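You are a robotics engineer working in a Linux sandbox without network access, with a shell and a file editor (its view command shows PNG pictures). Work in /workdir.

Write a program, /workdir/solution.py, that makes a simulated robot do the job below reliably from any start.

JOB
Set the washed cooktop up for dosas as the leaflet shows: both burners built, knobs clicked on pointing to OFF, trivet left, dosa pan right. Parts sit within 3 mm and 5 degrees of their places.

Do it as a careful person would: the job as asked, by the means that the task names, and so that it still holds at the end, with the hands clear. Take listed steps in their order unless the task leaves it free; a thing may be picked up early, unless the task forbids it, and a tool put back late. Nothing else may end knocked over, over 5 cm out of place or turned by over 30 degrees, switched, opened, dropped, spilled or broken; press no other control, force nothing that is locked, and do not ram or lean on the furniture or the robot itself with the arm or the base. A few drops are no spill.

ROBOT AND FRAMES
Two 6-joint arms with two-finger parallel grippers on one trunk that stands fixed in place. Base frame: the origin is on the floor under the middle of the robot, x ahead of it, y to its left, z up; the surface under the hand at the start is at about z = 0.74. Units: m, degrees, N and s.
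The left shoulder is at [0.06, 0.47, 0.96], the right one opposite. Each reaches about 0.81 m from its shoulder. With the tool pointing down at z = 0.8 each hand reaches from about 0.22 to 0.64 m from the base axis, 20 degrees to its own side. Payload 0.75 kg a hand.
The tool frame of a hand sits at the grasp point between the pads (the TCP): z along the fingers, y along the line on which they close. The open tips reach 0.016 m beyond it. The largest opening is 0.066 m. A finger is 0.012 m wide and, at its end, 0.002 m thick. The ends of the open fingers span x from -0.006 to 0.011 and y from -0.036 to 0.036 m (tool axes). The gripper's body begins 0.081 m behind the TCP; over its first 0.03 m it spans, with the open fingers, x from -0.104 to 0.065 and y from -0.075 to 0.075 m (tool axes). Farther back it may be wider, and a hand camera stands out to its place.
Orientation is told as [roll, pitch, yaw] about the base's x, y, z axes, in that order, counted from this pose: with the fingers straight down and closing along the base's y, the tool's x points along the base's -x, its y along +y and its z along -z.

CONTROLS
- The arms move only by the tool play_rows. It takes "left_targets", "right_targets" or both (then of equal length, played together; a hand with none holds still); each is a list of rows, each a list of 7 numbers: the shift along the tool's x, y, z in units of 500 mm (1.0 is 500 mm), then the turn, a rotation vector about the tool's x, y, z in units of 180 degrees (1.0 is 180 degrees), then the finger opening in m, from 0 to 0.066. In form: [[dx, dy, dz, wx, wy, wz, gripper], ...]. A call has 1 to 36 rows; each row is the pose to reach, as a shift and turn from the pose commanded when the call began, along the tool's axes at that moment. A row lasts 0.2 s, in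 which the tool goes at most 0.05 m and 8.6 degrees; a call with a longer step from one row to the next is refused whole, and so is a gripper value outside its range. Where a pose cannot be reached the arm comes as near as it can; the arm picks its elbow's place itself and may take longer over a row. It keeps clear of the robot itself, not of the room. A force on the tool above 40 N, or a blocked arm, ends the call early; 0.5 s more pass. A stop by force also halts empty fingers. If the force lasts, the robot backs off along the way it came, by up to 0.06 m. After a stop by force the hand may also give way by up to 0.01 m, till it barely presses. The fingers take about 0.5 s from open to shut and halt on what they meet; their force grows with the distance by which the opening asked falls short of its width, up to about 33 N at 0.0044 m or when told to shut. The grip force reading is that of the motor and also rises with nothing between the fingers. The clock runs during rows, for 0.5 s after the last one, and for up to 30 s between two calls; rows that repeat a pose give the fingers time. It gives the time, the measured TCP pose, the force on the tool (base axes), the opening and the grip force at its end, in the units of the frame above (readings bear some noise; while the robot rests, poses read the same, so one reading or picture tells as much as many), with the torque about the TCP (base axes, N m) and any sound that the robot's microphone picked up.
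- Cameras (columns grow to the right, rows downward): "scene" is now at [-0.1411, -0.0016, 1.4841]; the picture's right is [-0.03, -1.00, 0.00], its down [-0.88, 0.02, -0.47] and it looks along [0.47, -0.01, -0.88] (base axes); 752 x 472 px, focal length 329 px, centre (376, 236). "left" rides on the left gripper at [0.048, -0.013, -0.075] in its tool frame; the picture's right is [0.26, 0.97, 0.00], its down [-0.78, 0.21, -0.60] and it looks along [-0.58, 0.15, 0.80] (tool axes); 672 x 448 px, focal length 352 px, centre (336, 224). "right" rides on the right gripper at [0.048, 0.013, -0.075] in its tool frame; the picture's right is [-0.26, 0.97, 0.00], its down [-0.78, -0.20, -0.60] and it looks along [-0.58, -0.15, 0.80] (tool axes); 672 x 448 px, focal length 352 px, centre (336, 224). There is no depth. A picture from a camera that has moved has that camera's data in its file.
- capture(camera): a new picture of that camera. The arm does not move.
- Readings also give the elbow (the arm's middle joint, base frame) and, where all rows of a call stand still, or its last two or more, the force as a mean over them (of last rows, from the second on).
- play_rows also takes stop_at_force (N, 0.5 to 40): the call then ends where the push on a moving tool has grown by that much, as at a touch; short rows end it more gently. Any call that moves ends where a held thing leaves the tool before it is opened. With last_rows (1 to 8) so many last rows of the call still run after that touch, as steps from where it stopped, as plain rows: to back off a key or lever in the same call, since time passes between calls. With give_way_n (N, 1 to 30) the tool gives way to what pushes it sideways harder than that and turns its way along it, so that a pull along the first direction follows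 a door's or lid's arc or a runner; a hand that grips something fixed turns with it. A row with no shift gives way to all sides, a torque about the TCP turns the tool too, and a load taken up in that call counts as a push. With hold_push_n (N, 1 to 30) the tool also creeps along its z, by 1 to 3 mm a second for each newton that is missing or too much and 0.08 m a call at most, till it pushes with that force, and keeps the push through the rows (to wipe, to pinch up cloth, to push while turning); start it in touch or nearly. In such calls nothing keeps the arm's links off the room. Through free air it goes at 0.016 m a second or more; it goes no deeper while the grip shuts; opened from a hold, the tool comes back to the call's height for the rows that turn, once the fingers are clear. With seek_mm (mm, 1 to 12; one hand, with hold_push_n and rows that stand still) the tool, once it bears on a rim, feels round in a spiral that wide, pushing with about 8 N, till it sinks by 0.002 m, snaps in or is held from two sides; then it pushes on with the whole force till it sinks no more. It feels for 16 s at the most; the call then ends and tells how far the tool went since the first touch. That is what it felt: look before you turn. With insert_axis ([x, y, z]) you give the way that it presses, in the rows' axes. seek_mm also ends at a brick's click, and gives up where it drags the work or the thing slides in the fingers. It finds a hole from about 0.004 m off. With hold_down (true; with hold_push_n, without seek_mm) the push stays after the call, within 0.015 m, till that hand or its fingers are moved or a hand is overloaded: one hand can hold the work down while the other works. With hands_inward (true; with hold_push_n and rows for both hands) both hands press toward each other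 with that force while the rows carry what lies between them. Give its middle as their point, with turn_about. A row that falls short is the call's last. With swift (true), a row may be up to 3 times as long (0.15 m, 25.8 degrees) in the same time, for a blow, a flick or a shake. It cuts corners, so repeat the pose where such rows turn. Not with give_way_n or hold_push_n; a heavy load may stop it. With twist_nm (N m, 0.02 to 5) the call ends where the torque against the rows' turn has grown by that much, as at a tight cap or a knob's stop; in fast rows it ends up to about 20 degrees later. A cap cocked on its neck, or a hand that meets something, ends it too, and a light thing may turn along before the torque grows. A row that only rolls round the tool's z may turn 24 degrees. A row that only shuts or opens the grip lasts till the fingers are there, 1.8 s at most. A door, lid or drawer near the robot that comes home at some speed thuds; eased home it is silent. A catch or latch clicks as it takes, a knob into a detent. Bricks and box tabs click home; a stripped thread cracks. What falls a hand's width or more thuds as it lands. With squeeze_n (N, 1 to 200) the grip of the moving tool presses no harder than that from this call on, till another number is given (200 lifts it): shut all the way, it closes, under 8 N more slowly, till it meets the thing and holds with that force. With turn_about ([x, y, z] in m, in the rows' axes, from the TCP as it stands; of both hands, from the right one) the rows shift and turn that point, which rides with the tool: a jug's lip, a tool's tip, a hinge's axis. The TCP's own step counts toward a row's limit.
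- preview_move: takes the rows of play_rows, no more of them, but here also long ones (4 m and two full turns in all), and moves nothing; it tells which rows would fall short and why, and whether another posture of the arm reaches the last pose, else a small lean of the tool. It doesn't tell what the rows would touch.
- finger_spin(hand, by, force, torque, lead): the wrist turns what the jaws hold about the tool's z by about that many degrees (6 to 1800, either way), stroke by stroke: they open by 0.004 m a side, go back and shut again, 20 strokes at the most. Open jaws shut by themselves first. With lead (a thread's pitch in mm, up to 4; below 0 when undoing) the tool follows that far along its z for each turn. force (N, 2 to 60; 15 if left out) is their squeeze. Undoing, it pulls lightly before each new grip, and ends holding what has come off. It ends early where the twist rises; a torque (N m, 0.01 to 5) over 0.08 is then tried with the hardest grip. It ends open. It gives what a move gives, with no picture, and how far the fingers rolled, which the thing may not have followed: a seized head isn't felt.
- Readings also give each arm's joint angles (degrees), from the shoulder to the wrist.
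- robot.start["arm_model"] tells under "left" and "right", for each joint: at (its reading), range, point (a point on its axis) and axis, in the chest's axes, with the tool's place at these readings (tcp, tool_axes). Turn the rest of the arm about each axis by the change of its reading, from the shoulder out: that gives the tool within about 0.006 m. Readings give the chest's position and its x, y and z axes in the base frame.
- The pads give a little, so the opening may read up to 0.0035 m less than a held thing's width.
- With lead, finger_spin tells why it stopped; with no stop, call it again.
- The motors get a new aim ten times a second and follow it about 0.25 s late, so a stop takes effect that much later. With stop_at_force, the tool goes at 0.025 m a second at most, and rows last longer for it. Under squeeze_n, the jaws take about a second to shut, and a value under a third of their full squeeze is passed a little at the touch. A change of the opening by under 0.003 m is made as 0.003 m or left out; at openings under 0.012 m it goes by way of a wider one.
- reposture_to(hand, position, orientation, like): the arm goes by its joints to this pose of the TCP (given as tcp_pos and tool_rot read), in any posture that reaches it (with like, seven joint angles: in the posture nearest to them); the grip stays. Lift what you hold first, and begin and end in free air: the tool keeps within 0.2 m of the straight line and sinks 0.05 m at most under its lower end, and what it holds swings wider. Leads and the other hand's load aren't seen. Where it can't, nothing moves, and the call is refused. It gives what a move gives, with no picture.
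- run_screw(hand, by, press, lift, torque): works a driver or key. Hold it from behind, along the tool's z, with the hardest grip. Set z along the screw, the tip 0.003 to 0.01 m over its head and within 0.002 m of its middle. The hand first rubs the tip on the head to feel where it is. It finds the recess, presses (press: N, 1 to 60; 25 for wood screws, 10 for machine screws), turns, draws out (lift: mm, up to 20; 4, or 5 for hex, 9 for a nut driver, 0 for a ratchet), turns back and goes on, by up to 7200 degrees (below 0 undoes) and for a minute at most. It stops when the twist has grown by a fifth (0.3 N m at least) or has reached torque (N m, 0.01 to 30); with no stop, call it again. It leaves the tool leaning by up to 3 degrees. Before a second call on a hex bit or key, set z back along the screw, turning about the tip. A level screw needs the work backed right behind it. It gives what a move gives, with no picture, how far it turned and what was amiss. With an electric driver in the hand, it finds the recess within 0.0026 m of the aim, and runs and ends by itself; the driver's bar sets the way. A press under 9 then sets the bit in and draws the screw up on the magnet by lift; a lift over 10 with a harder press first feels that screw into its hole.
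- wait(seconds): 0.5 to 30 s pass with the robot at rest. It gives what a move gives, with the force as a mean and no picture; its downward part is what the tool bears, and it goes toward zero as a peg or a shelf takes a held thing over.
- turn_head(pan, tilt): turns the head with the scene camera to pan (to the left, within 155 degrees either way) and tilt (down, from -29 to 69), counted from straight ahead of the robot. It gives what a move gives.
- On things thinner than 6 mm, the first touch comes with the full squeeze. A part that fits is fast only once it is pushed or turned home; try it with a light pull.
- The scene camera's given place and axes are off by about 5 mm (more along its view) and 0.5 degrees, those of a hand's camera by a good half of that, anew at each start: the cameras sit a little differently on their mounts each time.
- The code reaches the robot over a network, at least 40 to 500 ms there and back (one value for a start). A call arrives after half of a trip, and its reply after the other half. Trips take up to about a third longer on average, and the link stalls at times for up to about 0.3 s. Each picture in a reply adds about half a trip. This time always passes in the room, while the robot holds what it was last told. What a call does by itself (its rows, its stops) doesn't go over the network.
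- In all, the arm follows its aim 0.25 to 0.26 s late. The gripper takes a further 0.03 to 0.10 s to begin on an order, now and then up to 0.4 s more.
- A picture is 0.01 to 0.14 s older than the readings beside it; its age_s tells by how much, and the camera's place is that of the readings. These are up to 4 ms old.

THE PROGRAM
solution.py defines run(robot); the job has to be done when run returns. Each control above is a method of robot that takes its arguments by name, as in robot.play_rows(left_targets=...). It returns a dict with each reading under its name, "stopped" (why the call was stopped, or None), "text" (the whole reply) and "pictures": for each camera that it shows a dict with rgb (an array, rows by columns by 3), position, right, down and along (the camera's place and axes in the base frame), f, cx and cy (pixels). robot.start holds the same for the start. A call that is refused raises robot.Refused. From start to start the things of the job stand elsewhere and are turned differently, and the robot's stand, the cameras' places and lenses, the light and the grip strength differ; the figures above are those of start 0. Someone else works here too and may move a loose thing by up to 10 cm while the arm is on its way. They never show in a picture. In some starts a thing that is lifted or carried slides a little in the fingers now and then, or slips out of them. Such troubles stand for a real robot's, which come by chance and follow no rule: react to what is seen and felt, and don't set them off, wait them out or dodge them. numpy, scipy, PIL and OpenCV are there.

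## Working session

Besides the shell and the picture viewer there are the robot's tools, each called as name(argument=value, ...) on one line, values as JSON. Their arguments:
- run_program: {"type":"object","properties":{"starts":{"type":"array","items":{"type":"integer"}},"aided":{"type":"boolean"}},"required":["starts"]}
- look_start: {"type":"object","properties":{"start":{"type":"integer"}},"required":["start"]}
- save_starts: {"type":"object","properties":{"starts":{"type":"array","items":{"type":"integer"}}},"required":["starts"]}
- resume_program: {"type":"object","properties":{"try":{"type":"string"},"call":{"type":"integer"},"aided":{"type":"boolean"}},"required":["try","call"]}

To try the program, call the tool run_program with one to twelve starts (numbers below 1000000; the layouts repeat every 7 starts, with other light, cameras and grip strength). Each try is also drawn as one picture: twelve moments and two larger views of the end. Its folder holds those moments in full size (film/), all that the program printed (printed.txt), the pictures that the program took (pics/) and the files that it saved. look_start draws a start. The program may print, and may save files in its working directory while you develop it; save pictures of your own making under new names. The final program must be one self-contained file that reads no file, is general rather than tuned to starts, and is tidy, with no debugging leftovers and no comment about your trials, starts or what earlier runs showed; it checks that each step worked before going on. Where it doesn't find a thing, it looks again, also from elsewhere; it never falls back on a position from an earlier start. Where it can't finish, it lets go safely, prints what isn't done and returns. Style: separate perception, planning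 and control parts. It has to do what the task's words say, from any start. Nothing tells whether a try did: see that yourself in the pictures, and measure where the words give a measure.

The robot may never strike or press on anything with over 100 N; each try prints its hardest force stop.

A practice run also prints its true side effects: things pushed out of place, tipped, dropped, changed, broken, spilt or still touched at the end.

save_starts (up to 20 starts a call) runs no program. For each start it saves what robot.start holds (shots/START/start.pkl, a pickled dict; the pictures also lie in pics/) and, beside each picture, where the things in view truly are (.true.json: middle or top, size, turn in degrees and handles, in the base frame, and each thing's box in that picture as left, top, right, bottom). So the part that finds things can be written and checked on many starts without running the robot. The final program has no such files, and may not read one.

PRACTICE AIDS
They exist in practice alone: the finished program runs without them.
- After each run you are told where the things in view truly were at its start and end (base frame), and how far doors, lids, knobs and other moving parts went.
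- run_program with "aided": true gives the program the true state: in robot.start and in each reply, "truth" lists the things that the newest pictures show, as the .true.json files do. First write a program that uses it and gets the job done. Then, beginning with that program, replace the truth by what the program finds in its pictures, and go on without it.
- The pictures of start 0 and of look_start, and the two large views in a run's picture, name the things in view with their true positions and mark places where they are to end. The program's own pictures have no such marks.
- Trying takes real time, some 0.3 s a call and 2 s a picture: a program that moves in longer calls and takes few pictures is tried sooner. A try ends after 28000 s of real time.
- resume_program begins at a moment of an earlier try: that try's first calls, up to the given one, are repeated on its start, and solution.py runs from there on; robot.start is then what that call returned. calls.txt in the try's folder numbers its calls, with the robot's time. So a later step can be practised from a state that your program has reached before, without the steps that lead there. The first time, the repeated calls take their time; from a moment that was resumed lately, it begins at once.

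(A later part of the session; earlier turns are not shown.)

View /workdir/tmp/a.png

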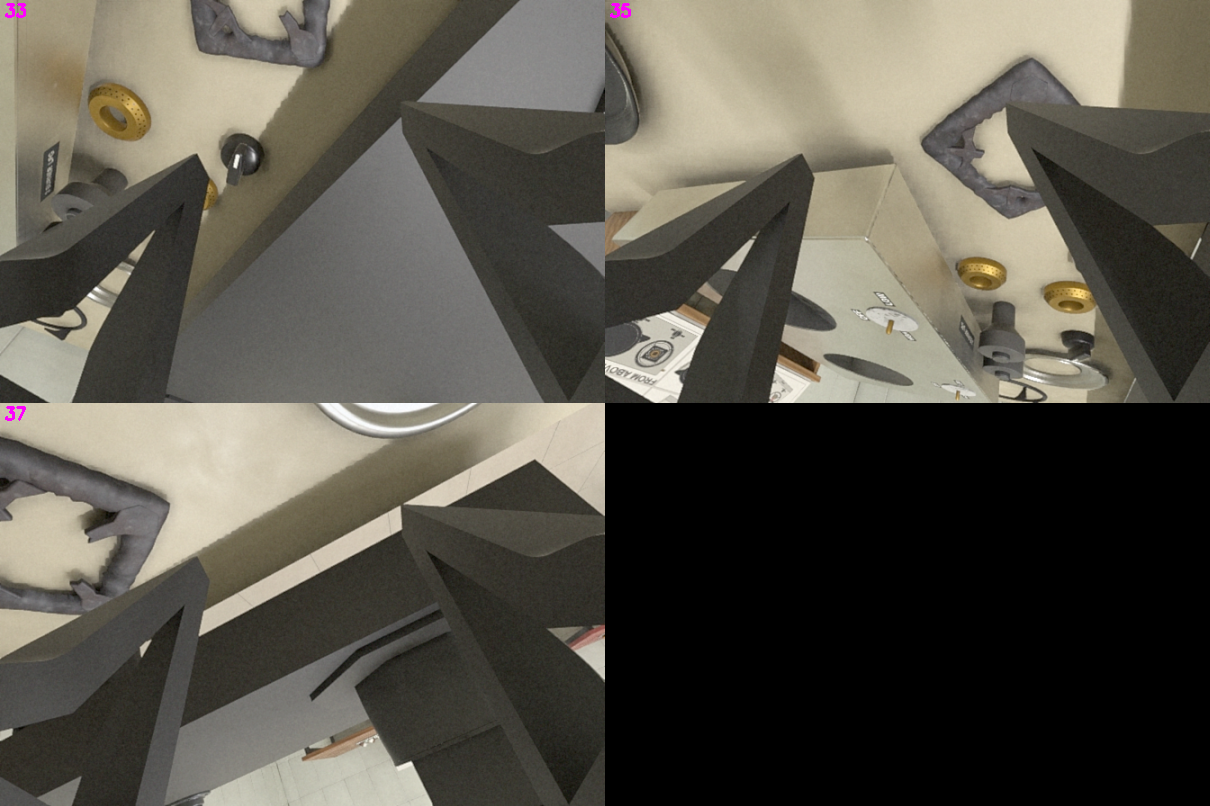

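```bash
cd /workdir; wc -l dev/*.py; cat dev/p0_geometry.py dev/p1_edges.py
```

```text
    31 dev/data.py
    37 dev/devlog.py
    31 dev/e1.py
    20 dev/e2.py
    35 dev/exp.py
    96 dev/lib.py
    14 dev/mont.py
   114 dev/p0_geometry.py
   354 dev/p1_edges.py
    59 dev/p2_gripper.py
    66 dev/p3_kinematics.py
   184 dev/p4_shapes.py
   214 dev/p5_world.py
   103 dev/p6_search.py
   163 dev/p7_paths.py
   153 dev/p8_grips.py
   152 dev/p9_arm.py
   129 dev/pa_looks.py
   122 dev/pb_hands.py
    14 dev/replay.py
     4 dev/sh.py
     4 dev/shp.py
    38 dev/viz.py
  2137 total
import copy
import math
from dataclasses import dataclass, replace
from functools import cached_property

import cv2
import numpy as np
from scipy.linalg import block_diag
from scipy.spatial.transform import Rotation
from devlog import log, log_fit, log_call, log_save, log_truth, U6  #dev

# ======================================================================================
# Geometry: poses are 4 x 4 matrices, lengths are in m, named angles in degrees.
# ======================================================================================

MM = 0.001
DEG = np.pi / 180
UP = np.array([0.0, 0.0, 1.0])
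FINGERS_DOWN = np.diag([-1.0, 1.0, -1.0])


def turn(vector):
    return cv2.Rodrigues(np.asarray(vector, float))[0]


def turn_vector(matrix):
    return Rotation.from_matrix(matrix).as_rotvec()


def rot_x(angle):
    cos, sin = math.cos(angle * DEG), math.sin(angle * DEG)
    return np.array([[1, 0, 0], [0, cos, -sin], [0, sin, cos]])


def rot_y(angle):
    cos, sin = math.cos(angle * DEG), math.sin(angle * DEG)
    return np.array([[cos, 0, sin], [0, 1, 0], [-sin, 0, cos]])


def rot_z(angle):
    cos, sin = math.cos(angle * DEG), math.sin(angle * DEG)
    return np.array([[cos, -sin, 0], [sin, cos, 0], [0, 0, 1]])


def pose(position=(0, 0, 0), rotation=None):
    matrix = np.eye(4)
    matrix[:3, 3] = position
    if rotation is not None:
        matrix[:3, :3] = rotation
    return matrix


def flat_pose(x, y, z, yaw=0.0):
    return pose((x, y, z), rot_z(yaw))


def inverse(matrix):
    return pose(-matrix[:3, :3].T @ matrix[:3, 3], matrix[:3, :3].T)


def apply(matrix, points):
    return np.asarray(points) @ matrix[:3, :3].T + matrix[:3, 3]


def shifted(matrix, shift):
    return pose(matrix[:3, 3] + shift, matrix[:3, :3])


def hinge(point, rotation):
    """The motion that turns things about a point."""
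    return pose(point - rotation @ point, rotation)


def nudge(delta):
    """The pose of a small shift delta[:3] and turn delta[3:]."""
    return pose(delta[:3], turn(delta[3:]))


def difference(first, second):
    """The nudge that leads from the first pose to the second, in the first one's axes."""
    step = inverse(first) @ second
    return np.r_[step[:3, 3], turn_vector(step[:3, :3])]


def yaw_of(matrix):
    return np.arctan2(matrix[1, 0] - matrix[0, 1], matrix[0, 0] + matrix[1, 1]) / DEG


def lean_of(matrix):
    return np.arccos(np.clip(matrix[2, 2], -1, 1)) / DEG


def wrap(angle, period=360.0):
    return (angle + period / 2) % period - period / 2


def norm(vector):
    return float(np.linalg.norm(vector))


def unit(vectors):
    return vectors / np.maximum(np.linalg.norm(vectors, axis=-1, keepdims=True), 1e-12)


def spread(shift_mm, turn_deg):
    """Covariance of a nudge from its standard deviations (one or three values each)."""
    return np.diag(np.r_[np.broadcast_to(shift_mm, 3) * MM, np.broadcast_to(turn_deg, 3) * DEG] ** 2)


def carry_spread(covariance, frame):
    """The covariance of a nudge of `frame`, as a nudge of the frame in which `frame` is given."""
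    axes = frame[:3, :3]
    adjoint = np.block([[axes, np.cross(frame[:3, 3], axes.T).T], [np.zeros((3, 3)), axes]])
    return adjoint @ covariance @ adjoint.T
from p0_geometry import *  #dev

# ======================================================================================
# Perception 1: fitting the outline of a known shape to the edges in a picture.
# ======================================================================================

GREY, YELLOW = 0, 1
DIRECTIONS = 16


@dataclass
class Outline:
    """Edge points of a shape. `sign` is +1 where the picture is brighter on the `out` side,
    -1 where it is darker there and 0 where it may be either."""
    points: np.ndarray
    tangent: np.ndarray
    out: np.ndarray
    sign: np.ndarray
    channel: np.ndarray
    weight: np.ndarray

    @staticmethod
    def of(points, tangent, out, sign, channel=GREY, weight=1.0):
        count = len(points)
        return Outline(points, np.broadcast_to(tangent, (count, 3)), np.broadcast_to(out, (count, 3)),
                       np.full(count, sign), np.full(count, channel), np.full(count, weight))

    @staticmethod
    def join(outlines):
        return Outline(*(np.concatenate(column) for column in zip(*(vars(o).values() for o in outlines))))

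    def __getitem__(self, keep):
        return Outline(*(column[keep] for column in vars(self).values()))

    def __len__(self):
        return len(self.points)

    def moved(self, frame):
        axes = frame[:3, :3].T
        return Outline(apply(frame, self.points), self.tangent @ axes, self.out @ axes,
                       self.sign, self.channel, self.weight)


class Picture:
    """A camera picture; `blocked` marks the pixels that the robot itself covers."""

    def __init__(self, data):
        self.focal = float(data["f"])
        self.centre = np.array([data["cx"] - 0.5, data["cy"] - 0.5])
        left, _, right = np.linalg.svd(np.array([data["right"], data["down"], data["along"]], float).T)
        self.camera = pose(data["position"], left @ right)
        self.prepare(data["rgb"])

    def with_pixels(self, rgb):
        other = copy.copy(self)
        other.prepare(rgb)
        return other

    def prepare(self, rgb):
        self.rgb = np.uint8(rgb)
        self.height, self.width = self.rgb.shape[:2]
        self.blocked = np.zeros((self.height, self.width), np.uint8)
        colour = self.rgb.astype(np.float32)
        grey = cv2.GaussianBlur(colour @ np.float32([0.33, 0.45, 0.22]), (0, 0), 0.7)
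        self.white = float(np.percentile(grey[::4, ::4], 90))
        smooth = cv2.GaussianBlur(colour, (0, 0), 0.9)
        yellow = 200 * (smooth[..., 0] - smooth[..., 2]) / (smooth[..., 0] + smooth[..., 2] + 40)
        self.channels = [grey * np.float32(200 / self.white), yellow]
        self.scales = [cv2.GaussianBlur(self.channels[GREY], (0, 0), 2) * 0.035 + 1.2, np.full_like(yellow, 5.0)]
        self._maps = {}

    def project(self, points):
        """Pixels of points that are given in the camera's frame."""
        return self.centre + self.focal * points[..., :2] / np.maximum(points[..., 2:], 1e-3)

    def rays(self, pixels):
        plane = (np.asarray(pixels, float) - self.centre) / self.focal
        return np.concatenate([plane, np.ones_like(plane[..., :1])], -1)

    def sample(self, image, pixels):
        flat = np.float32(pixels).reshape(len(pixels), -1, 2)
        values = cv2.remap(image, flat[..., 0], flat[..., 1], cv2.INTER_LINEAR, borderMode=cv2.BORDER_REPLICATE)
        return values.reshape(pixels.shape[:-1])

    def shows(self, pixels, mask=None, border=3):
        column, row = np.moveaxis(np.rint(np.clip(pixels, -1, 9999)).astype(np.int32), -1, 0)
        inside = (column >= border) & (column < self.width - border) & (row >= border) & (row < self.height - border)
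        mask = self.blocked if mask is None else mask
        return inside & (mask[np.clip(row, 0, self.height - 1), np.clip(column, 0, self.width - 1)] == 0)

    def edge_maps(self, channel, radius):
        """For each direction, how well an edge that faces that way shows within `radius` pixels;
        the second half of the stack is for edges of either sign."""
        if (channel, 0) not in self._maps:
            image = cv2.GaussianBlur(self.channels[channel], (0, 0), 0.7)
            across, down = (cv2.Sobel(image, cv2.CV_32F, *axis, scale=1 / 8) for axis in ((1, 0), (0, 1)))
            size = np.hypot(across, down) + 1e-6
            strength = size ** 2 / (size ** 2 + self.scales[channel] ** 2)
            maps = []
            for angle in np.arange(DIRECTIONS) * 2 * np.pi / DIRECTIONS:
                facing = (across * np.float32(np.cos(angle)) + down * np.float32(np.sin(angle))) / size
                maps.append(np.uint8(255 * strength * np.clip((facing - 0.82) / 0.14, 0, 1)))
            half = DIRECTIONS // 2
            self._maps[channel, 0] = maps + [np.maximum(maps[i], maps[i + half]) for i in range(half)]
        if (channel, radius) not in self._maps:
            kernel = cv2.getStructuringElement(cv2.MORPH_ELLIPSE, (2 * radius + 1,) * 2)
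            self._maps[channel, radius] = np.array([cv2.dilate(m, kernel) for m in self._maps[channel, 0]])
        return self._maps[channel, radius]


@dataclass
class Fit:
    """A shape's pose in the camera's frame, with the share of its outline that was found there."""
    pose: np.ndarray
    covariance: np.ndarray
    support: float = 0.0
    length: float = 0.0
    surprise: float = 0.0

    @property
    def merit(self):
        return self.support - 0.004 * self.surprise ** 2


class Trace:
    """An outline as it falls on the picture: pixels, normals, and their change with a nudge."""

    def __init__(self, picture, outline, placed, mask=None, whole=False, most=np.inf, step=2.5):
        points = apply(placed, outline.points)
        pixels = picture.project(points)
        keep = np.flatnonzero((points[:, 2] > 0.02) & (whole | picture.shows(pixels, mask)))
        keep = keep[np.linspace(0, len(keep) - 1, min(len(keep), most)).astype(int)]
        outline, points, pixels = outline[keep], points[keep], pixels[keep]
        depth = points[:, 2]
        slope = np.zeros((len(points), 2, 3))
        slope[:, 0, 0] = slope[:, 1, 1] = 1
        slope[:, :, 2] = -points[:, :2] / depth[:, None]
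        slope = (slope * (picture.focal / depth)[:, None, None]) @ placed[:3, :3]
        along = np.einsum("nij,nj->ni", slope, outline.tangent)
        normal = unit(np.c_[along[:, 1], -along[:, 0]])
        normal *= np.where(np.einsum("ni,nij,nj->n", normal, slope, outline.out) < 0, -1, 1)[:, None]
        self.outline, self.points, self.pixels, self.normal = outline, points, pixels, normal
        self.weight = outline.weight * np.minimum(np.linalg.norm(along, axis=1) / step, 1.0)
        self.motion = np.concatenate([slope, np.cross(outline.points[:, None], slope)], axis=2)
        self.across = np.einsum("ni,nij->nj", normal, self.motion)


def nearest_edges(picture, trace, reach):
    """For each point: the offset along its normal to the likeliest edge, and how clear that edge is."""
    offsets = np.arange(-np.ceil(reach) - 2, np.ceil(reach) + 2.1, 0.5)
    along = trace.normal[:, ::-1] * [1, -1]
    pixels = (trace.pixels[:, None, None] + offsets[None, :, None, None] * trace.normal[:, None, None]
              + np.array([-1.2, 0, 1.2])[None, None, :, None] * along[:, None, None])
    slope = np.zeros((len(pixels), len(offsets) - 2))
    for channel in np.unique(trace.outline.channel):
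        these = trace.outline.channel == channel
        profile = picture.sample(picture.channels[channel], pixels[these]).mean(2)
        scale = picture.sample(picture.scales[channel], trace.pixels[these][:, None])
        slope[these] = (profile[:, 2:] - profile[:, :-2]) / scale
    sign = trace.outline.sign[:, None]
    slope = np.where(sign == 0, np.abs(slope), np.maximum(slope * sign, 0))
    slope = cv2.GaussianBlur(slope, (5, 1), 0.9)
    before, middle, after = slope[:, :-2], slope[:, 1:-1], slope[:, 2:]
    place = offsets[2:-2] + 0.25 * (after - before) / np.maximum(2 * middle - before - after, 1e-6)
    clear = np.where((middle >= before) & (middle > after), middle ** 2 / (middle ** 2 + 1), 0)
    best = np.argmax(clear * middle ** 0.25 * np.exp(-(place / reach) ** 2), axis=1)
    rows = np.arange(len(best))
    return np.clip(place[rows, best], -2 * reach, 2 * reach), clear[rows, best]


def refine(picture, shape, start, expected, covariance, mask=None, reaches=(6, 4, 3, 2, 1.5, 1.5)):
    """Pulls the shape's outline from `start` onto the picture's edges, held by what was expected."""
    placed, stiffness = start, np.linalg.inv(covariance)
    slack = max(1.2, shape.roughness * picture.focal / norm(start[:3, 3]))
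    for reach in np.maximum(reaches, 1.25 * slack):
        trace = Trace(picture, shape.outline(inverse(placed)[:3, 3]), placed, mask)
        if len(trace.pixels) < 8:
            return Fit(expected, covariance)
        offset, clear = nearest_edges(picture, trace, reach)
        gone, step = difference(expected, placed), np.zeros(6)
        for _ in range(4):
            miss = offset - trace.across @ step
            weight = trace.weight * clear / (1 + (miss / (0.4 * reach)) ** 2) ** 2 / (0.5 * reach) ** 2
            information = (trace.across.T * weight) @ trace.across + stiffness
            step = np.linalg.solve(information, (trace.across.T * weight) @ offset - stiffness @ gone)
        placed = placed @ nudge(step)
    found = np.minimum(1.6 * clear, 1) * np.exp(-(miss / slack) ** 2)
    gone = difference(expected, placed)
    length = float(trace.weight.sum())
    return Fit(placed, np.linalg.inv(information), float(found @ trace.weight) / (length + 5), length,
               float(np.sqrt(gone @ stiffness @ gone)))


def edge_strength(picture, trace, pixels, radius):
    """How well each of the trace's points lies on an edge, for each set of pixels in `pixels`."""
    sign = trace.outline.sign
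    facing = trace.normal * np.where(sign < 0, -1, 1)[:, None]
    layer = np.rint(np.arctan2(facing[:, 1], facing[:, 0]) * DIRECTIONS / (2 * np.pi)).astype(int) % DIRECTIONS
    layer = np.where(sign == 0, DIRECTIONS + layer % (DIRECTIONS // 2), layer)
    column = np.clip(np.rint(pixels[..., 0]).astype(np.int32), 0, picture.width - 1)
    row = np.clip(np.rint(pixels[..., 1]).astype(np.int32), 0, picture.height - 1)
    strength = np.zeros(row.shape, np.float32)
    for channel in np.unique(trace.outline.channel):
        these = trace.outline.channel == channel
        strength[:, these] = picture.edge_maps(channel, radius)[layer[these], row[:, these], column[:, these]]
    return strength / 255


def guesses(picture, shape, expected, covariance, mask, count):
    """The poses within the expected spread at which the outline matches best, on a coarse grid."""
    trace = Trace(picture, shape.outline(inverse(expected)[:3, 3]), expected, mask, most=160)
    if len(trace.pixels) < 8:
        return [], 0
    root = np.linalg.cholesky(covariance)
    share = np.sqrt(trace.weight / trace.weight.sum())[:, None]
    _, sizes, axes = np.linalg.svd(share * trace.across @ root, full_matrices=False)
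    for radius in (2, 3, 4, 6, 8, 11):
        halves = np.floor(2.6 * sizes / radius + 0.4).astype(int)
        if np.prod(2.0 * halves + 1) < 16000:
            break
    grid = np.stack(np.meshgrid(*(np.arange(-h, h + 1) * radius / max(s, 1e-9) for h, s in zip(halves, sizes))), -1)
    grid = grid.reshape(-1, 6)
    grid = grid[np.linalg.norm(grid, axis=1) < 3.3]
    deltas = grid @ axes @ root.T
    pixels = np.float32(trace.pixels) + (np.float32(deltas) @ np.float32(trace.motion).reshape(-1, 6).T
                                         ).reshape(len(grid), -1, 2)
    score = edge_strength(picture, trace, pixels, radius) @ trace.weight / trace.weight.sum() - 0.006 * (grid ** 2).sum(1)
    best = []
    for _ in range(count if radius < 6 else 3 * count):
        index = np.argmax(score)
        if np.isfinite(score[index]):
            best.append(expected @ nudge(deltas[index]))
        score[np.linalg.norm((grid - grid[index]) * sizes, axis=1) < 1.8 * radius] = -np.inf
    return best, radius


def locate(picture, shape, expected, covariance, mask=None, count=4):
    """Finds the shape near its expected pose (camera frame); `covariance` is in the shape's axes."""
    starts, radius = guesses(picture, shape, expected, covariance, mask, count)
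    reaches = [r for r in (14, 10, 7, 5, 3.5) if r <= 1.8 * radius] + [2.5, 2, 1.5, 1.5]
    fits = [refine(picture, shape, start, expected, covariance, mask, reaches) for start in starts]
    return max(fits, key=lambda fit: fit.merit, default=Fit(expected, covariance))


def circle(radius, height, sign, channel=GREY, weight=1.0, step=1.2 * MM, centre=(0, 0), arc=(0, 360)):
    count = int(np.clip(radius * (arc[1] - arc[0]) * DEG / step, 12, 300))
    angle = (arc[0] + (np.arange(count) + 0.5) * (arc[1] - arc[0]) / count) * DEG
    out = np.c_[np.cos(angle), np.sin(angle), 0 * angle]
    tangent = np.cross(UP, out) * radius * (arc[1] - arc[0]) * DEG / count
    return Outline.of(out * radius + [*centre, height], tangent, out, sign, channel, weight)


def segment(first, last, out, sign, channel=GREY, weight=1.0, step=1.2 * MM, trim=0.6 * MM):
    first, last = np.asarray(first, float), np.asarray(last, float)
    length, along = norm(last - first) - 2 * trim, unit(last - first)
    count = max(1, int(round(length / step)))
    points = first + (trim + (np.arange(count)[:, None] + 0.5) * length / count) * along
    return Outline.of(points, along * length / count, out, sign, channel, weight)


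def chain(corners, sign, **options):
    """The sides between level corners that run counter-clockwise round a thing."""
    corners = np.asarray(corners, float)
    return Outline.join([segment(a, b, np.cross(b - a, UP), sign, **options) for a, b in zip(corners, corners[1:])])


def rectangle(x0, x1, y0, y1, height, sign, **options):
    return chain([(x, y, height) for x, y in ((x0, y0), (x1, y0), (x1, y1), (x0, y1), (x0, y0))], sign, **options)


def flanks(lower, upper, eye, sign, channel=GREY, weight=1.0, centre=(0, 0)):
    """The two silhouette lines of an upright cone between two (radius, height) pairs."""
    slope = (lower[0] - upper[0]) / (upper[1] - lower[1])
    towards = eye[:2] - centre
    cosine = (lower[0] + slope * (lower[1] - eye[2])) / max(norm(towards), 1e-6)
    lines = []
    for side in (-1, 1) if abs(cosine) < 0.98 else ():
        angle = np.arctan2(towards[1], towards[0]) + side * np.arccos(cosine)
        out = np.array([np.cos(angle), np.sin(angle), 0])
        ends = [out * radius + [*centre, height] for radius, height in (lower, upper)]
        lines.append(segment(*ends, out + slope * UP, sign, channel, weight, step=MM))
    return lines


def prism(corners, low, high, eye, sign, **options):
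    """The silhouette of a counter-clockwise polygon that is drawn out along z."""
    corners = np.asarray(corners, float)
    following = np.roll(corners, -1, 0)
    outs = unit(np.cross(np.c_[following - corners, np.zeros(len(corners))], UP))
    facing = ((eye[:2] - corners) * outs[:, :2]).sum(1) > 0
    lines = []
    for index, (first, last, out) in enumerate(zip(corners, following, outs)):
        for height, cap in ((low, -1), (high, 1)):
            if facing[index] != (cap * (eye[2] - height) > 0) and norm(last - first) > 1.5 * MM:
                lines.append(segment((*first, height), (*last, height), out + cap * UP, sign, **options))
        if facing[index] != facing[index - 1] and high - low > 4 * MM:
            lines.append(segment((*first, low), (*first, high), out + outs[index - 1], sign, **options))
    return lines


def silhouette(core, half_width, half_height, eye, side):
    """The outer (side 1) or inner (side -1) silhouette of a level bar of oval section round a core line."""
    out = unit(core.out)
    normal = unit(np.cross(core.tangent, eye - core.points))
    normal *= side * np.where((normal * out).sum(1, keepdims=True) < 0, -1, 1)
    sideways, upward = half_width * (normal * out).sum(1, keepdims=True), half_height * normal[:, 2:]
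    offset = (half_width * sideways * out + half_height * upward * UP) / np.hypot(sideways, upward)
    return replace(core, points=core.points + offset, out=normal)


def tinted(outline, sign, weight=1.0):
    """The same edges as they show in yellowness, which tells a grey thing from its shadow."""
    return Outline.of(outline.points, outline.tangent, outline.out, sign, YELLOW, weight)


class Lathe:
    """A body of revolution, from its counter-clockwise (radius, height) profile in mm."""
    CELL = 0.25

    def __init__(self, profile, rims, step=1.2 * MM):
        self.profile = np.array(profile, float) * MM
        self.rims, self.step = rims, step
        cells = np.int32(np.rint(np.array(profile) / self.CELL))
        inside = np.zeros(cells.max(0)[::-1] + 2, np.uint8)
        cv2.fillPoly(inside, [cells], 1)
        self.inside = cv2.erode(inside, np.ones((3, 3), np.uint8))
        self.inside[0] = 0
        self.steps = np.geomspace(1.2 * MM, 2.2 * self.profile.max(), 26)

    def pierced(self, points, directions):
        samples = (points[:, None] + self.steps[:, None] * unit(directions)[:, None]) / (self.CELL * MM)
        row = np.clip(np.rint(samples[..., 2]), 0, self.inside.shape[0] - 1).astype(int)
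        column = np.minimum(np.rint(np.hypot(samples[..., 0], samples[..., 1])), self.inside.shape[1] - 1).astype(int)
        return self.inside[row, column].any(1)

    def outline(self, eye, sign, channel=GREY, inner_weight=0.5):
        """Silhouettes take the given sign and channel; edges within the body may have either sign."""
        sides = np.roll(self.profile, -1, 0) - self.profile
        normals = unit(sides[:, ::-1] * [1, -1])
        lines = []
        for index in self.rims:
            rim = circle(*self.profile[index], sign, channel, step=self.step)
            radial, upward = normals[index] + normals[index - 1]
            rim.out = rim.out * radial + UP * upward
            lines.append(rim)
        for corner, side in zip(self.profile, sides):
            if side[1] > 3 * MM:
                lines += flanks(corner, corner + side, eye, sign, channel)
        edges = Outline.join(lines)
        edges = edges[~self.pierced(edges.points, eye - edges.points)]
        inner = self.pierced(edges.points, edges.points - eye)
        edges.sign[inner], edges.channel[inner] = 0, GREY
        edges.weight[inner] *= inner_weight
        return edges
```

```bash
cd /workdir; cat dev/p2_gripper.py dev/p3_kinematics.py dev/p4_shapes.py
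```

```text
from p1_edges import *  #dev

SIDES = {"left": 1, "right": -1}
MOUNT_SPREAD = spread((2.0, 2.0, 4.5), 0.3)


def nominal_mount(side):
    """The hand camera's pose in the tool frame, as built."""
    axes = Rotation.from_euler("ZYZ", [165.167 * side, 36.6, -90], degrees=True).as_matrix()
    return pose((0.0484, -0.0127 * side, -0.0744), axes)


def paint_hull(mask, picture, points):
    """Marks the convex hull of points that are given in the camera's frame."""
    near = 0.01
    ahead, behind = points[points[:, 2] >= near], points[points[:, 2] < near]
    if len(ahead) == 0:
        return
    share = (ahead[:, None, 2:] - near) / (ahead[:, None, 2:] - behind[None, :, 2:])
    cuts = ahead[:, None] + share * (behind[None] - ahead[:, None])
    pixels = np.clip(picture.project(np.vstack([ahead, cuts.reshape(-1, 3)])), -3e4, 3e4)
    cv2.fillConvexPoly(mask, cv2.convexHull(np.int32(np.rint(pixels))), 1)


def widened(mask, radius):
    return cv2.dilate(mask, cv2.getStructuringElement(cv2.MORPH_ELLIPSE, (2 * radius + 1,) * 2))


class Fingers:
    """Both fingers in the tool frame. Their points are (x, outward from the pad, z) in mm."""
    roughness = 0.0
    TIP = ((9.0, -0.25, 16), (-0.6, -0.25, 16))
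    FRONT = ((-0.6, -0.25, 16), (-21.05, 5.5, -40))
    RIDGE = ((8.97, 2.54, 16), (16.4, 18.5, -20.8))
    BLADE = TIP + (RIDGE[0], (20.3, 26.8, -40), (21, 4, -40), (-30, 8, -64), (-25, 27, -50))
    KNUCKLE = tuple((x, y, z) for y in (4, 25) for x, z in
                    ((21, -40), (27, -43.5), (30, -50), (28, -57), (21, -62), (8, -72), (-25, -66)))

    def __init__(self, gap):
        self.gap = gap

    def points(self, corners, side):
        return (np.array(corners) * MM + [0, self.gap / 2, 0]) * [1, side, 1]

    def outline(self, eye):
        lines = []
        for side in (-1, 1):
            lines.append(segment(*self.points(self.RIDGE, side), (0.5, side, 0.5), 1))
            if side * eye[1] < self.gap / 2 - 4 * MM:
                lines.append(segment(*self.points(self.TIP, side), UP, 1, weight=3.0, step=0.6 * MM))
                lines.append(segment(*self.points(self.FRONT, side), (-1, 0, 0), 1))
        return Outline.join(lines)

    def cover(self, picture, placed):
        mask = np.zeros_like(picture.blocked)
        for side in (-1, 1):
            for corners in (self.BLADE, self.KNUCKLE):
                paint_hull(mask, picture, apply(placed, self.points(corners, side)))
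        return mask
from p2_gripper import *  #dev

# ======================================================================================
# The arms' kinematics. Joints, in degrees: waist, shoulder, elbow, forearm roll, wrist, tool roll.
# ======================================================================================

UPPER_ARM, ELBOW_BEND = math.hypot(0.3, 0.06), math.degrees(math.atan2(0.06, 0.3))
FOREARM, HAND = 0.3, 0.1997
JOINT_RANGE = np.array([(-170, 170), (-100, 68), (8, 172), (-120, 120), (12, 122), (-168, 168)], float)
TOOL_IN_WRIST = np.array([[0.0, 0.0, 1.0], [0.0, 1.0, 0.0], [-1.0, 0.0, 0.0]])


class Linkage:
    """One arm's ideal chain from the shoulder to the TCP."""

    def __init__(self, side, shoulder):
        self.side, self.shoulder = side, np.asarray(shoulder, float)

    def tool(self, joints):
        waist, shoulder, elbow, roll, wrist, spin = joints
        heading = rot_z(-self.side * waist)
        forearm = heading @ rot_y(shoulder + elbow - 90)
        hand = forearm @ rot_x(-self.side * roll) @ rot_y(wrist) @ rot_x(-self.side * spin)
        upper = heading @ rot_y(shoulder + ELBOW_BEND)
        position = self.shoulder + UPPER_ARM * upper[:, 2] + FOREARM * forearm[:, 0] + HAND * hand[:, 0]
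        return pose(position, hand @ TOOL_IN_WRIST)

    def joints(self, tool):
        """The joints for a tool pose, or None beyond the arm's reach."""
        x, y, z = tool[:3, 3] - HAND * tool[:3, 2] - self.shoulder
        reach = math.sqrt(x * x + y * y + z * z)
        if not 0.05 < reach < UPPER_ARM + FOREARM:
            return None
        heading, rise = math.atan2(y, x) / DEG, math.asin(z / reach) / DEG
        lift = math.acos((UPPER_ARM ** 2 + reach ** 2 - FOREARM ** 2) / (2 * UPPER_ARM * reach)) / DEG
        pitch = math.acos((FOREARM ** 2 + reach ** 2 - UPPER_ARM ** 2) / (2 * FOREARM * reach)) / DEG - rise
        shoulder = 90 - rise - lift - ELBOW_BEND
        hand = (rot_z(heading) @ rot_y(pitch)).T @ tool[:3, :3] @ TOOL_IN_WRIST.T
        roll, spin = math.atan2(hand[1, 0], -hand[2, 0]) / DEG, math.atan2(hand[0, 1], hand[0, 2]) / DEG
        wrist = math.acos(max(-1.0, min(1.0, hand[0, 0]))) / DEG
        return np.array([-self.side * heading, shoulder, pitch + 90 - shoulder,
                         -self.side * roll, wrist, -self.side * spin])

    def jacobian(self, joints):
        """The TCP's shift for each degree of each joint."""
        here = self.tool(joints)[:3, 3]
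        return np.array([(self.tool(joints + 0.01 * step)[:3, 3] - here) / 0.01 for step in np.eye(6)]).T


def joint_margin(joints):
    """Degrees between the joints and the nearest end of their working ranges."""
    if joints is None:
        return -np.inf
    return float(min((joints - JOINT_RANGE[:, 0]).min(), (JOINT_RANGE[:, 1] - joints).min()))


def gravity_sag(joints):
    """How far the arm's own weight turns each soft joint from its aim."""
    pitch = (joints[1] + joints[2] - 90) * DEG
    upper, fore, hand = math.sin((joints[1] + ELBOW_BEND) * DEG), math.cos(pitch), math.cos(pitch + joints[4] * DEG)
    return np.array([0, 0.96 * upper + 0.59 * fore + 0.15 * hand, 0.57 * fore + 0.12 * hand, 0, 0.07, 0])


def joint_friction(joints):
    """How far each joint trails its aim through friction."""
    return np.array([0.24, 0.25 + 0.44 * abs(gravity_sag(joints)[1]), 0.47, 0.17, 0.13, 0.32])
from p3_kinematics import *  #dev

# ======================================================================================
# Perception 2: the things of the job. Each has its origin in the middle of its foot.
# `hulls` are convex pieces that cover it; `period` is the turn after which it looks the same.
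# ======================================================================================


def rim_points(radius, height, count=16, centre=(0, 0), arc=(0, 360)):
    angle = np.linspace(*arc, count) * DEG
    return np.c_[centre[0] + radius * np.cos(angle), centre[1] + radius * np.sin(angle), np.full(count, height)]


def drum(*rims):
    """A convex hull round (radius, height) pairs in mm."""
    return np.vstack([rim_points(radius * MM, height * MM, 21) for radius, height in rims])


def hoop(*rims):
    """Convex pieces of a ring whose section has these (radius, height) corners in mm."""
    return [np.vstack([rim_points(radius * MM, height * MM, 3, arc=(angle, angle + 20)) for radius, height in rims])
            for angle in range(0, 360, 20)]


def block(xs, ys, zs):
    return np.array([(x, y, z) for x in xs for y in ys for z in zs], float)


PLATFORM = block((-0.3, 0.185), (-0.62, 0.62), (0.835,))
ARM_BASES = [rim_points(0.11, 1.0, centre=(0.06, 0.47 * side)) for side in (-1, 1)]


class Cooktop:
    """Its origin lies on the top, halfway between the burners; x points to the back."""
    name, period, height, roughness, least_support = "cooktop", 360, 0.0, 0.0, 0.5
    ABOVE_TABLE = 0.0948
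    BURNER_Y, DIAL_X, WELL_RADIUS = 0.135, -0.1657, 0.0834
    FRONT, BACK, HALF_WIDTH = -0.2047, 0.1258, 0.2698
    SOCKET_TOP, DIAL_TOP = -0.0428, 0.0019
    LABELS = ((0.037, 0.0), (0.0, 0.0459), (-0.012, -0.0449))
    hulls = [block((FRONT, BACK), (-HALF_WIDTH, HALF_WIDTH), (0,))]
    SURROUNDINGS = (block((0.18, 0.4), (-0.24, 0.24), (0.06,)), block((0.21, 0.4), (-0.24, 0.24), (0.32,)),
                    block((0.39, 0.6), (-1.2, 1.2), (0.6,)), block((0.073, 0.085), (0.27, 0.292), (-0.037,)))

    def __init__(self):
        lines = [rectangle(self.FRONT, self.BACK, -self.HALF_WIDTH, self.HALF_WIDTH, 0, 0, weight=0.25, step=3 * MM)]
        sockets = []
        for y in (-self.BURNER_Y, self.BURNER_Y):
            lines.append(circle(self.WELL_RADIUS, 0, 1, centre=(0, y), step=2 * MM))
            lines.append(circle(0.0265, self.DIAL_TOP, -1, centre=(self.DIAL_X, y), weight=0.5))
            for label_x, label_y in np.add(self.LABELS, (self.DIAL_X, y)):
                lines.append(rectangle(label_x - 0.0054, label_x + 0.0054, label_y - 0.0139, label_y + 0.0139,
                                       0.0002, 1))
            sockets += [circle(radius, self.SOCKET_TOP, sign, centre=(0, y), weight=0.5)
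                        for radius, sign in ((0.024, -1), (0.0184, 1))]
        self.top, self.sockets = Outline.join(lines), Outline.join(sockets)

    def outline(self, eye):
        points = self.sockets.points
        crossing = points + (eye - points) * -points[:, 2:] / (eye[2] - points[:, 2:])
        off_burner = np.hypot(crossing[:, 0], crossing[:, 1] - np.sign(points[:, 1]) * self.BURNER_Y)
        lines = [self.top, self.sockets[off_burner < self.WELL_RADIUS - 3 * MM]]
        for y in (-self.BURNER_Y, self.BURNER_Y):
            lines += flanks((0.0027, 0.003), (0.0027, 0.011), eye, -1, YELLOW, centre=(self.DIAL_X, y))
        return Outline.join(lines)


class Part:
    """A loose part. A search tries it at `scan_turns`; `least_support` of its outline has to show."""
    period, roughness, scan_turns, least_support = 0, 0.0, (0,), 0.45

    @cached_property
    def height(self):
        return max(hull[:, 2].max() for hull in self.hulls)

    @cached_property
    def skin(self):
        return np.unique(np.vstack(self.hulls).round(5), axis=0)

    @cached_property
    def radius(self):
        return np.hypot(*self.skin[:, :2].T).max()


class Cup(Part):
    name = "burner cup"
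    BODY = Lathe([(0, 0), (15, 0), (15, 30.2), (28.7, 45.1), (28.7, 64.7), (10.9, 64.7), (10.9, 69.8), (9.5, 72.2),
                  (0, 72.2)], rims=(1, 3, 4, 5, 6))
    BORE = circle(0.0078, 0.0722, 1)
    hulls = [drum((15, 0), (15, 30)), drum((15, 30), (29, 45), (29, 65)), drum((11, 65), (11, 72.5))]

    def outline(self, eye):
        return Outline.join([self.BODY.outline(eye, 0), self.BORE])


class Crown(Part):
    name = "burner crown"
    BODY = Lathe([(14, 0), (28.4, 0), (28.4, 8.2), (22.8, 15.8), (13.3, 15.8)], rims=range(5))
    hulls = [drum((29, 0), (29, 8.1), (23.2, 15.8))]

    def outline(self, eye):
        return self.BODY.outline(eye, -1, YELLOW)


class Knob(Part):
    """Its pointer shows along x."""
    name, period, scan_turns = "knob", 360, range(0, 360, 30)
    SKIRT = Lathe([(0, 0), (21.5, 0), (20, 13.8), (8, 18.8), (0, 18.8)], rims=(1, 2))
    FIN = np.array([(20, -3.1), (20, 3.1), (0, 5.7), (-19.4, 5.2), (-19.4, -5.2), (0, -5.7)]) * MM
    TOP = 0.0323
    POINTER = rectangle(0.0037, 0.019, -0.0016, 0.0016, TOP, -1, weight=1.5, trim=0.3 * MM)
    hulls = [drum((22.4, 0), (21, 15)), np.vstack([np.c_[FIN, np.full(6, 0.015)], np.c_[FIN, np.full(6, TOP)]])]

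    def outline(self, eye):
        skirt = self.SKIRT.outline(eye, 1, inner_weight=0)
        crossing = skirt.points + (eye - skirt.points) * (0.022 - skirt.points[:, 2:]) / (eye[2] - skirt.points[:, 2:])
        behind_fin = (np.abs(crossing[:, :2]) < (0.028, 0.011)).all(1)
        fin = Outline.join(prism(self.FIN, 0.015, self.TOP, eye, 1))
        clear = ~self.SKIRT.pierced(fin.points, fin.points - eye) & (fin.points[:, 2] > 0.017)
        return Outline.join([skirt[~behind_fin & (skirt.weight > 0)], fin[clear], self.POINTER])


class Tray(Part):
    name, roughness, least_support = "drip tray", 0.8 * MM, 0.3
    RIM, LIP = circle(0.0878, 0.0105, 0, step=1.5 * MM), circle(0.049, 0.0015, 1, step=1.5 * MM)
    hulls = hoop((46.5, 0), (46.5, 4), (89.5, 9), (86, 14))

    def outline(self, eye):
        edges = Outline.join([silhouette(self.RIM, 0.0017, 0.0017, eye, 1),
                              silhouette(self.LIP, 0.0024, 0.0024, eye, -1)])
        return Outline.join([edges, tinted(edges, 1, 0.5)])


class Support(Part):
    name, period = "pan support", 90
    RING = circle(0.096, 0.0026, 1, step=2 * MM)
    PRONG = np.array([(44, 27.5), (66, 22.5), (84, 11.7), (89, 8), (98, 8), (98, 27.5), (96, 30.8), (45.7, 30.8)]) * MM
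    PRONG_FRAMES = [pose(rotation=rot_z(angle) @ rot_x(90)) for angle in (0, 90, 180, 270)]
    hulls = hoop((90.4, 0), (90.4, 7), (102, 7), (102, 0)) + [
        apply(frame, [(r * MM, z * MM, side * MM) for r, z in ((44, 27), (44, 30.8), (98, 30.8), (98, 7), (89, 7))
                      for side in (-1, 1)]) for frame in PRONG_FRAMES]

    def outline(self, eye):
        lines = [silhouette(self.RING, 0.0056, 0.0038, eye, side) for side in (-1, 1)]
        for frame in self.PRONG_FRAMES:
            edges = Outline.join(prism(self.PRONG, -1.1 * MM, 1.1 * MM, apply(inverse(frame), eye), 1)).moved(frame)
            lines.append(edges[edges.points[:, 2] > 0.0125])
        return Outline.join(lines)


class Trivet(Part):
    """Its crossed prongs lie toward +y."""
    name, period, roughness, scan_turns, least_support = "trivet", 360, 1.0 * MM, range(0, 180, 9), 0.3
    OUTSIDE = Outline.join([chain(np.c_[side, (4.3, 4.3)] * MM, 1) for side in (
        ((48.4, -47), (48.4, 47)), ((52, 43), (-52, 43)), ((-48.4, 47), (-48.4, -47)), ((-52, -43), (52, -43)))])
    INSIDE = Outline.join([chain(np.c_[side, (4.3, 4.3)] * MM, 1) for side in (
        ((47, -21), (47, 6)), ((14, 42.4), (-15, 42.4)), ((-48.4, 8), (-48.4, -20)), ((-27, -42.7), (26, -42.7)))])
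    PRONGS = Outline.join([chain(np.c_[corners, np.full(len(corners), 7)] * MM, 1, trim=0.3 * MM) for corners in (
        ((-29.8, -31.1), (-19.7, -21.9), (-23.4, -16.2), (-38.2, -24.3)),
        ((38.4, -25.6), (22.4, -15.1), (15.5, -17.9), (28.5, -30.9)),
        ((-37.5, 10.5), (-34.2, 15.7), (-21, 22.3), (-17.9, 32.5)),
        ((16.9, 32.9), (19.7, 25.2), (18.2, 20.1), (20.8, 15.1), (26.1, 18.8), (34.4, 14), (38.9, 8.2)))])
    hulls = [block(xs, ys, (0, 9)) * MM for side in (-1, 1) for xs, ys in (
        ((39 * side, 57.5 * side), (-52, 0, 52)), ((-57.5, 0, 57.5), (34 * side, 52 * side)),
        ((17 * side, 40 * side), (15, 35)), ((17 * side, 40 * side), (-15, -35)))]

    def outline(self, eye):
        edges = Outline.join([silhouette(self.OUTSIDE, 0.0085, 0.0043, eye, 1),
                              silhouette(self.INSIDE, 0.0085, 0.0043, eye, -1), self.PRONGS])
        return Outline.join([edges, tinted(edges, 1)])


class Pan(Part):
    """Its ears lie along x."""
    name, period = "dosa pan", 180
    HALF_EAR = np.array([(121.3, -32.4, 21.5), (134.3, -26.9, 22.3), (149.3, -21.2, 23.1), (161.3, -15.3, 23.8),
                         (169.3, -10.2, 24.3), (173.8, -3.9, 24.6)]) * MM
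    EAR = np.vstack([HALF_EAR, HALF_EAR[::-1] * [1, -1, 1]])
    EDGES = Outline.join([circle(0.1232, 0.0221, 1, step=2 * MM, arc=(18, 162)), chain(EAR, 1, trim=0)])
    hulls = [drum((100, 0), (124, 20), (124, 24))] + [
        np.vstack([ear + 1.5 * MM * UP, ear - 3 * MM * UP]) for ear in (EAR, EAR * [-1, 1, 1])]

    def outline(self, eye):
        return Outline.join([self.EDGES, self.EDGES.moved(pose(rotation=rot_z(180)))])
```

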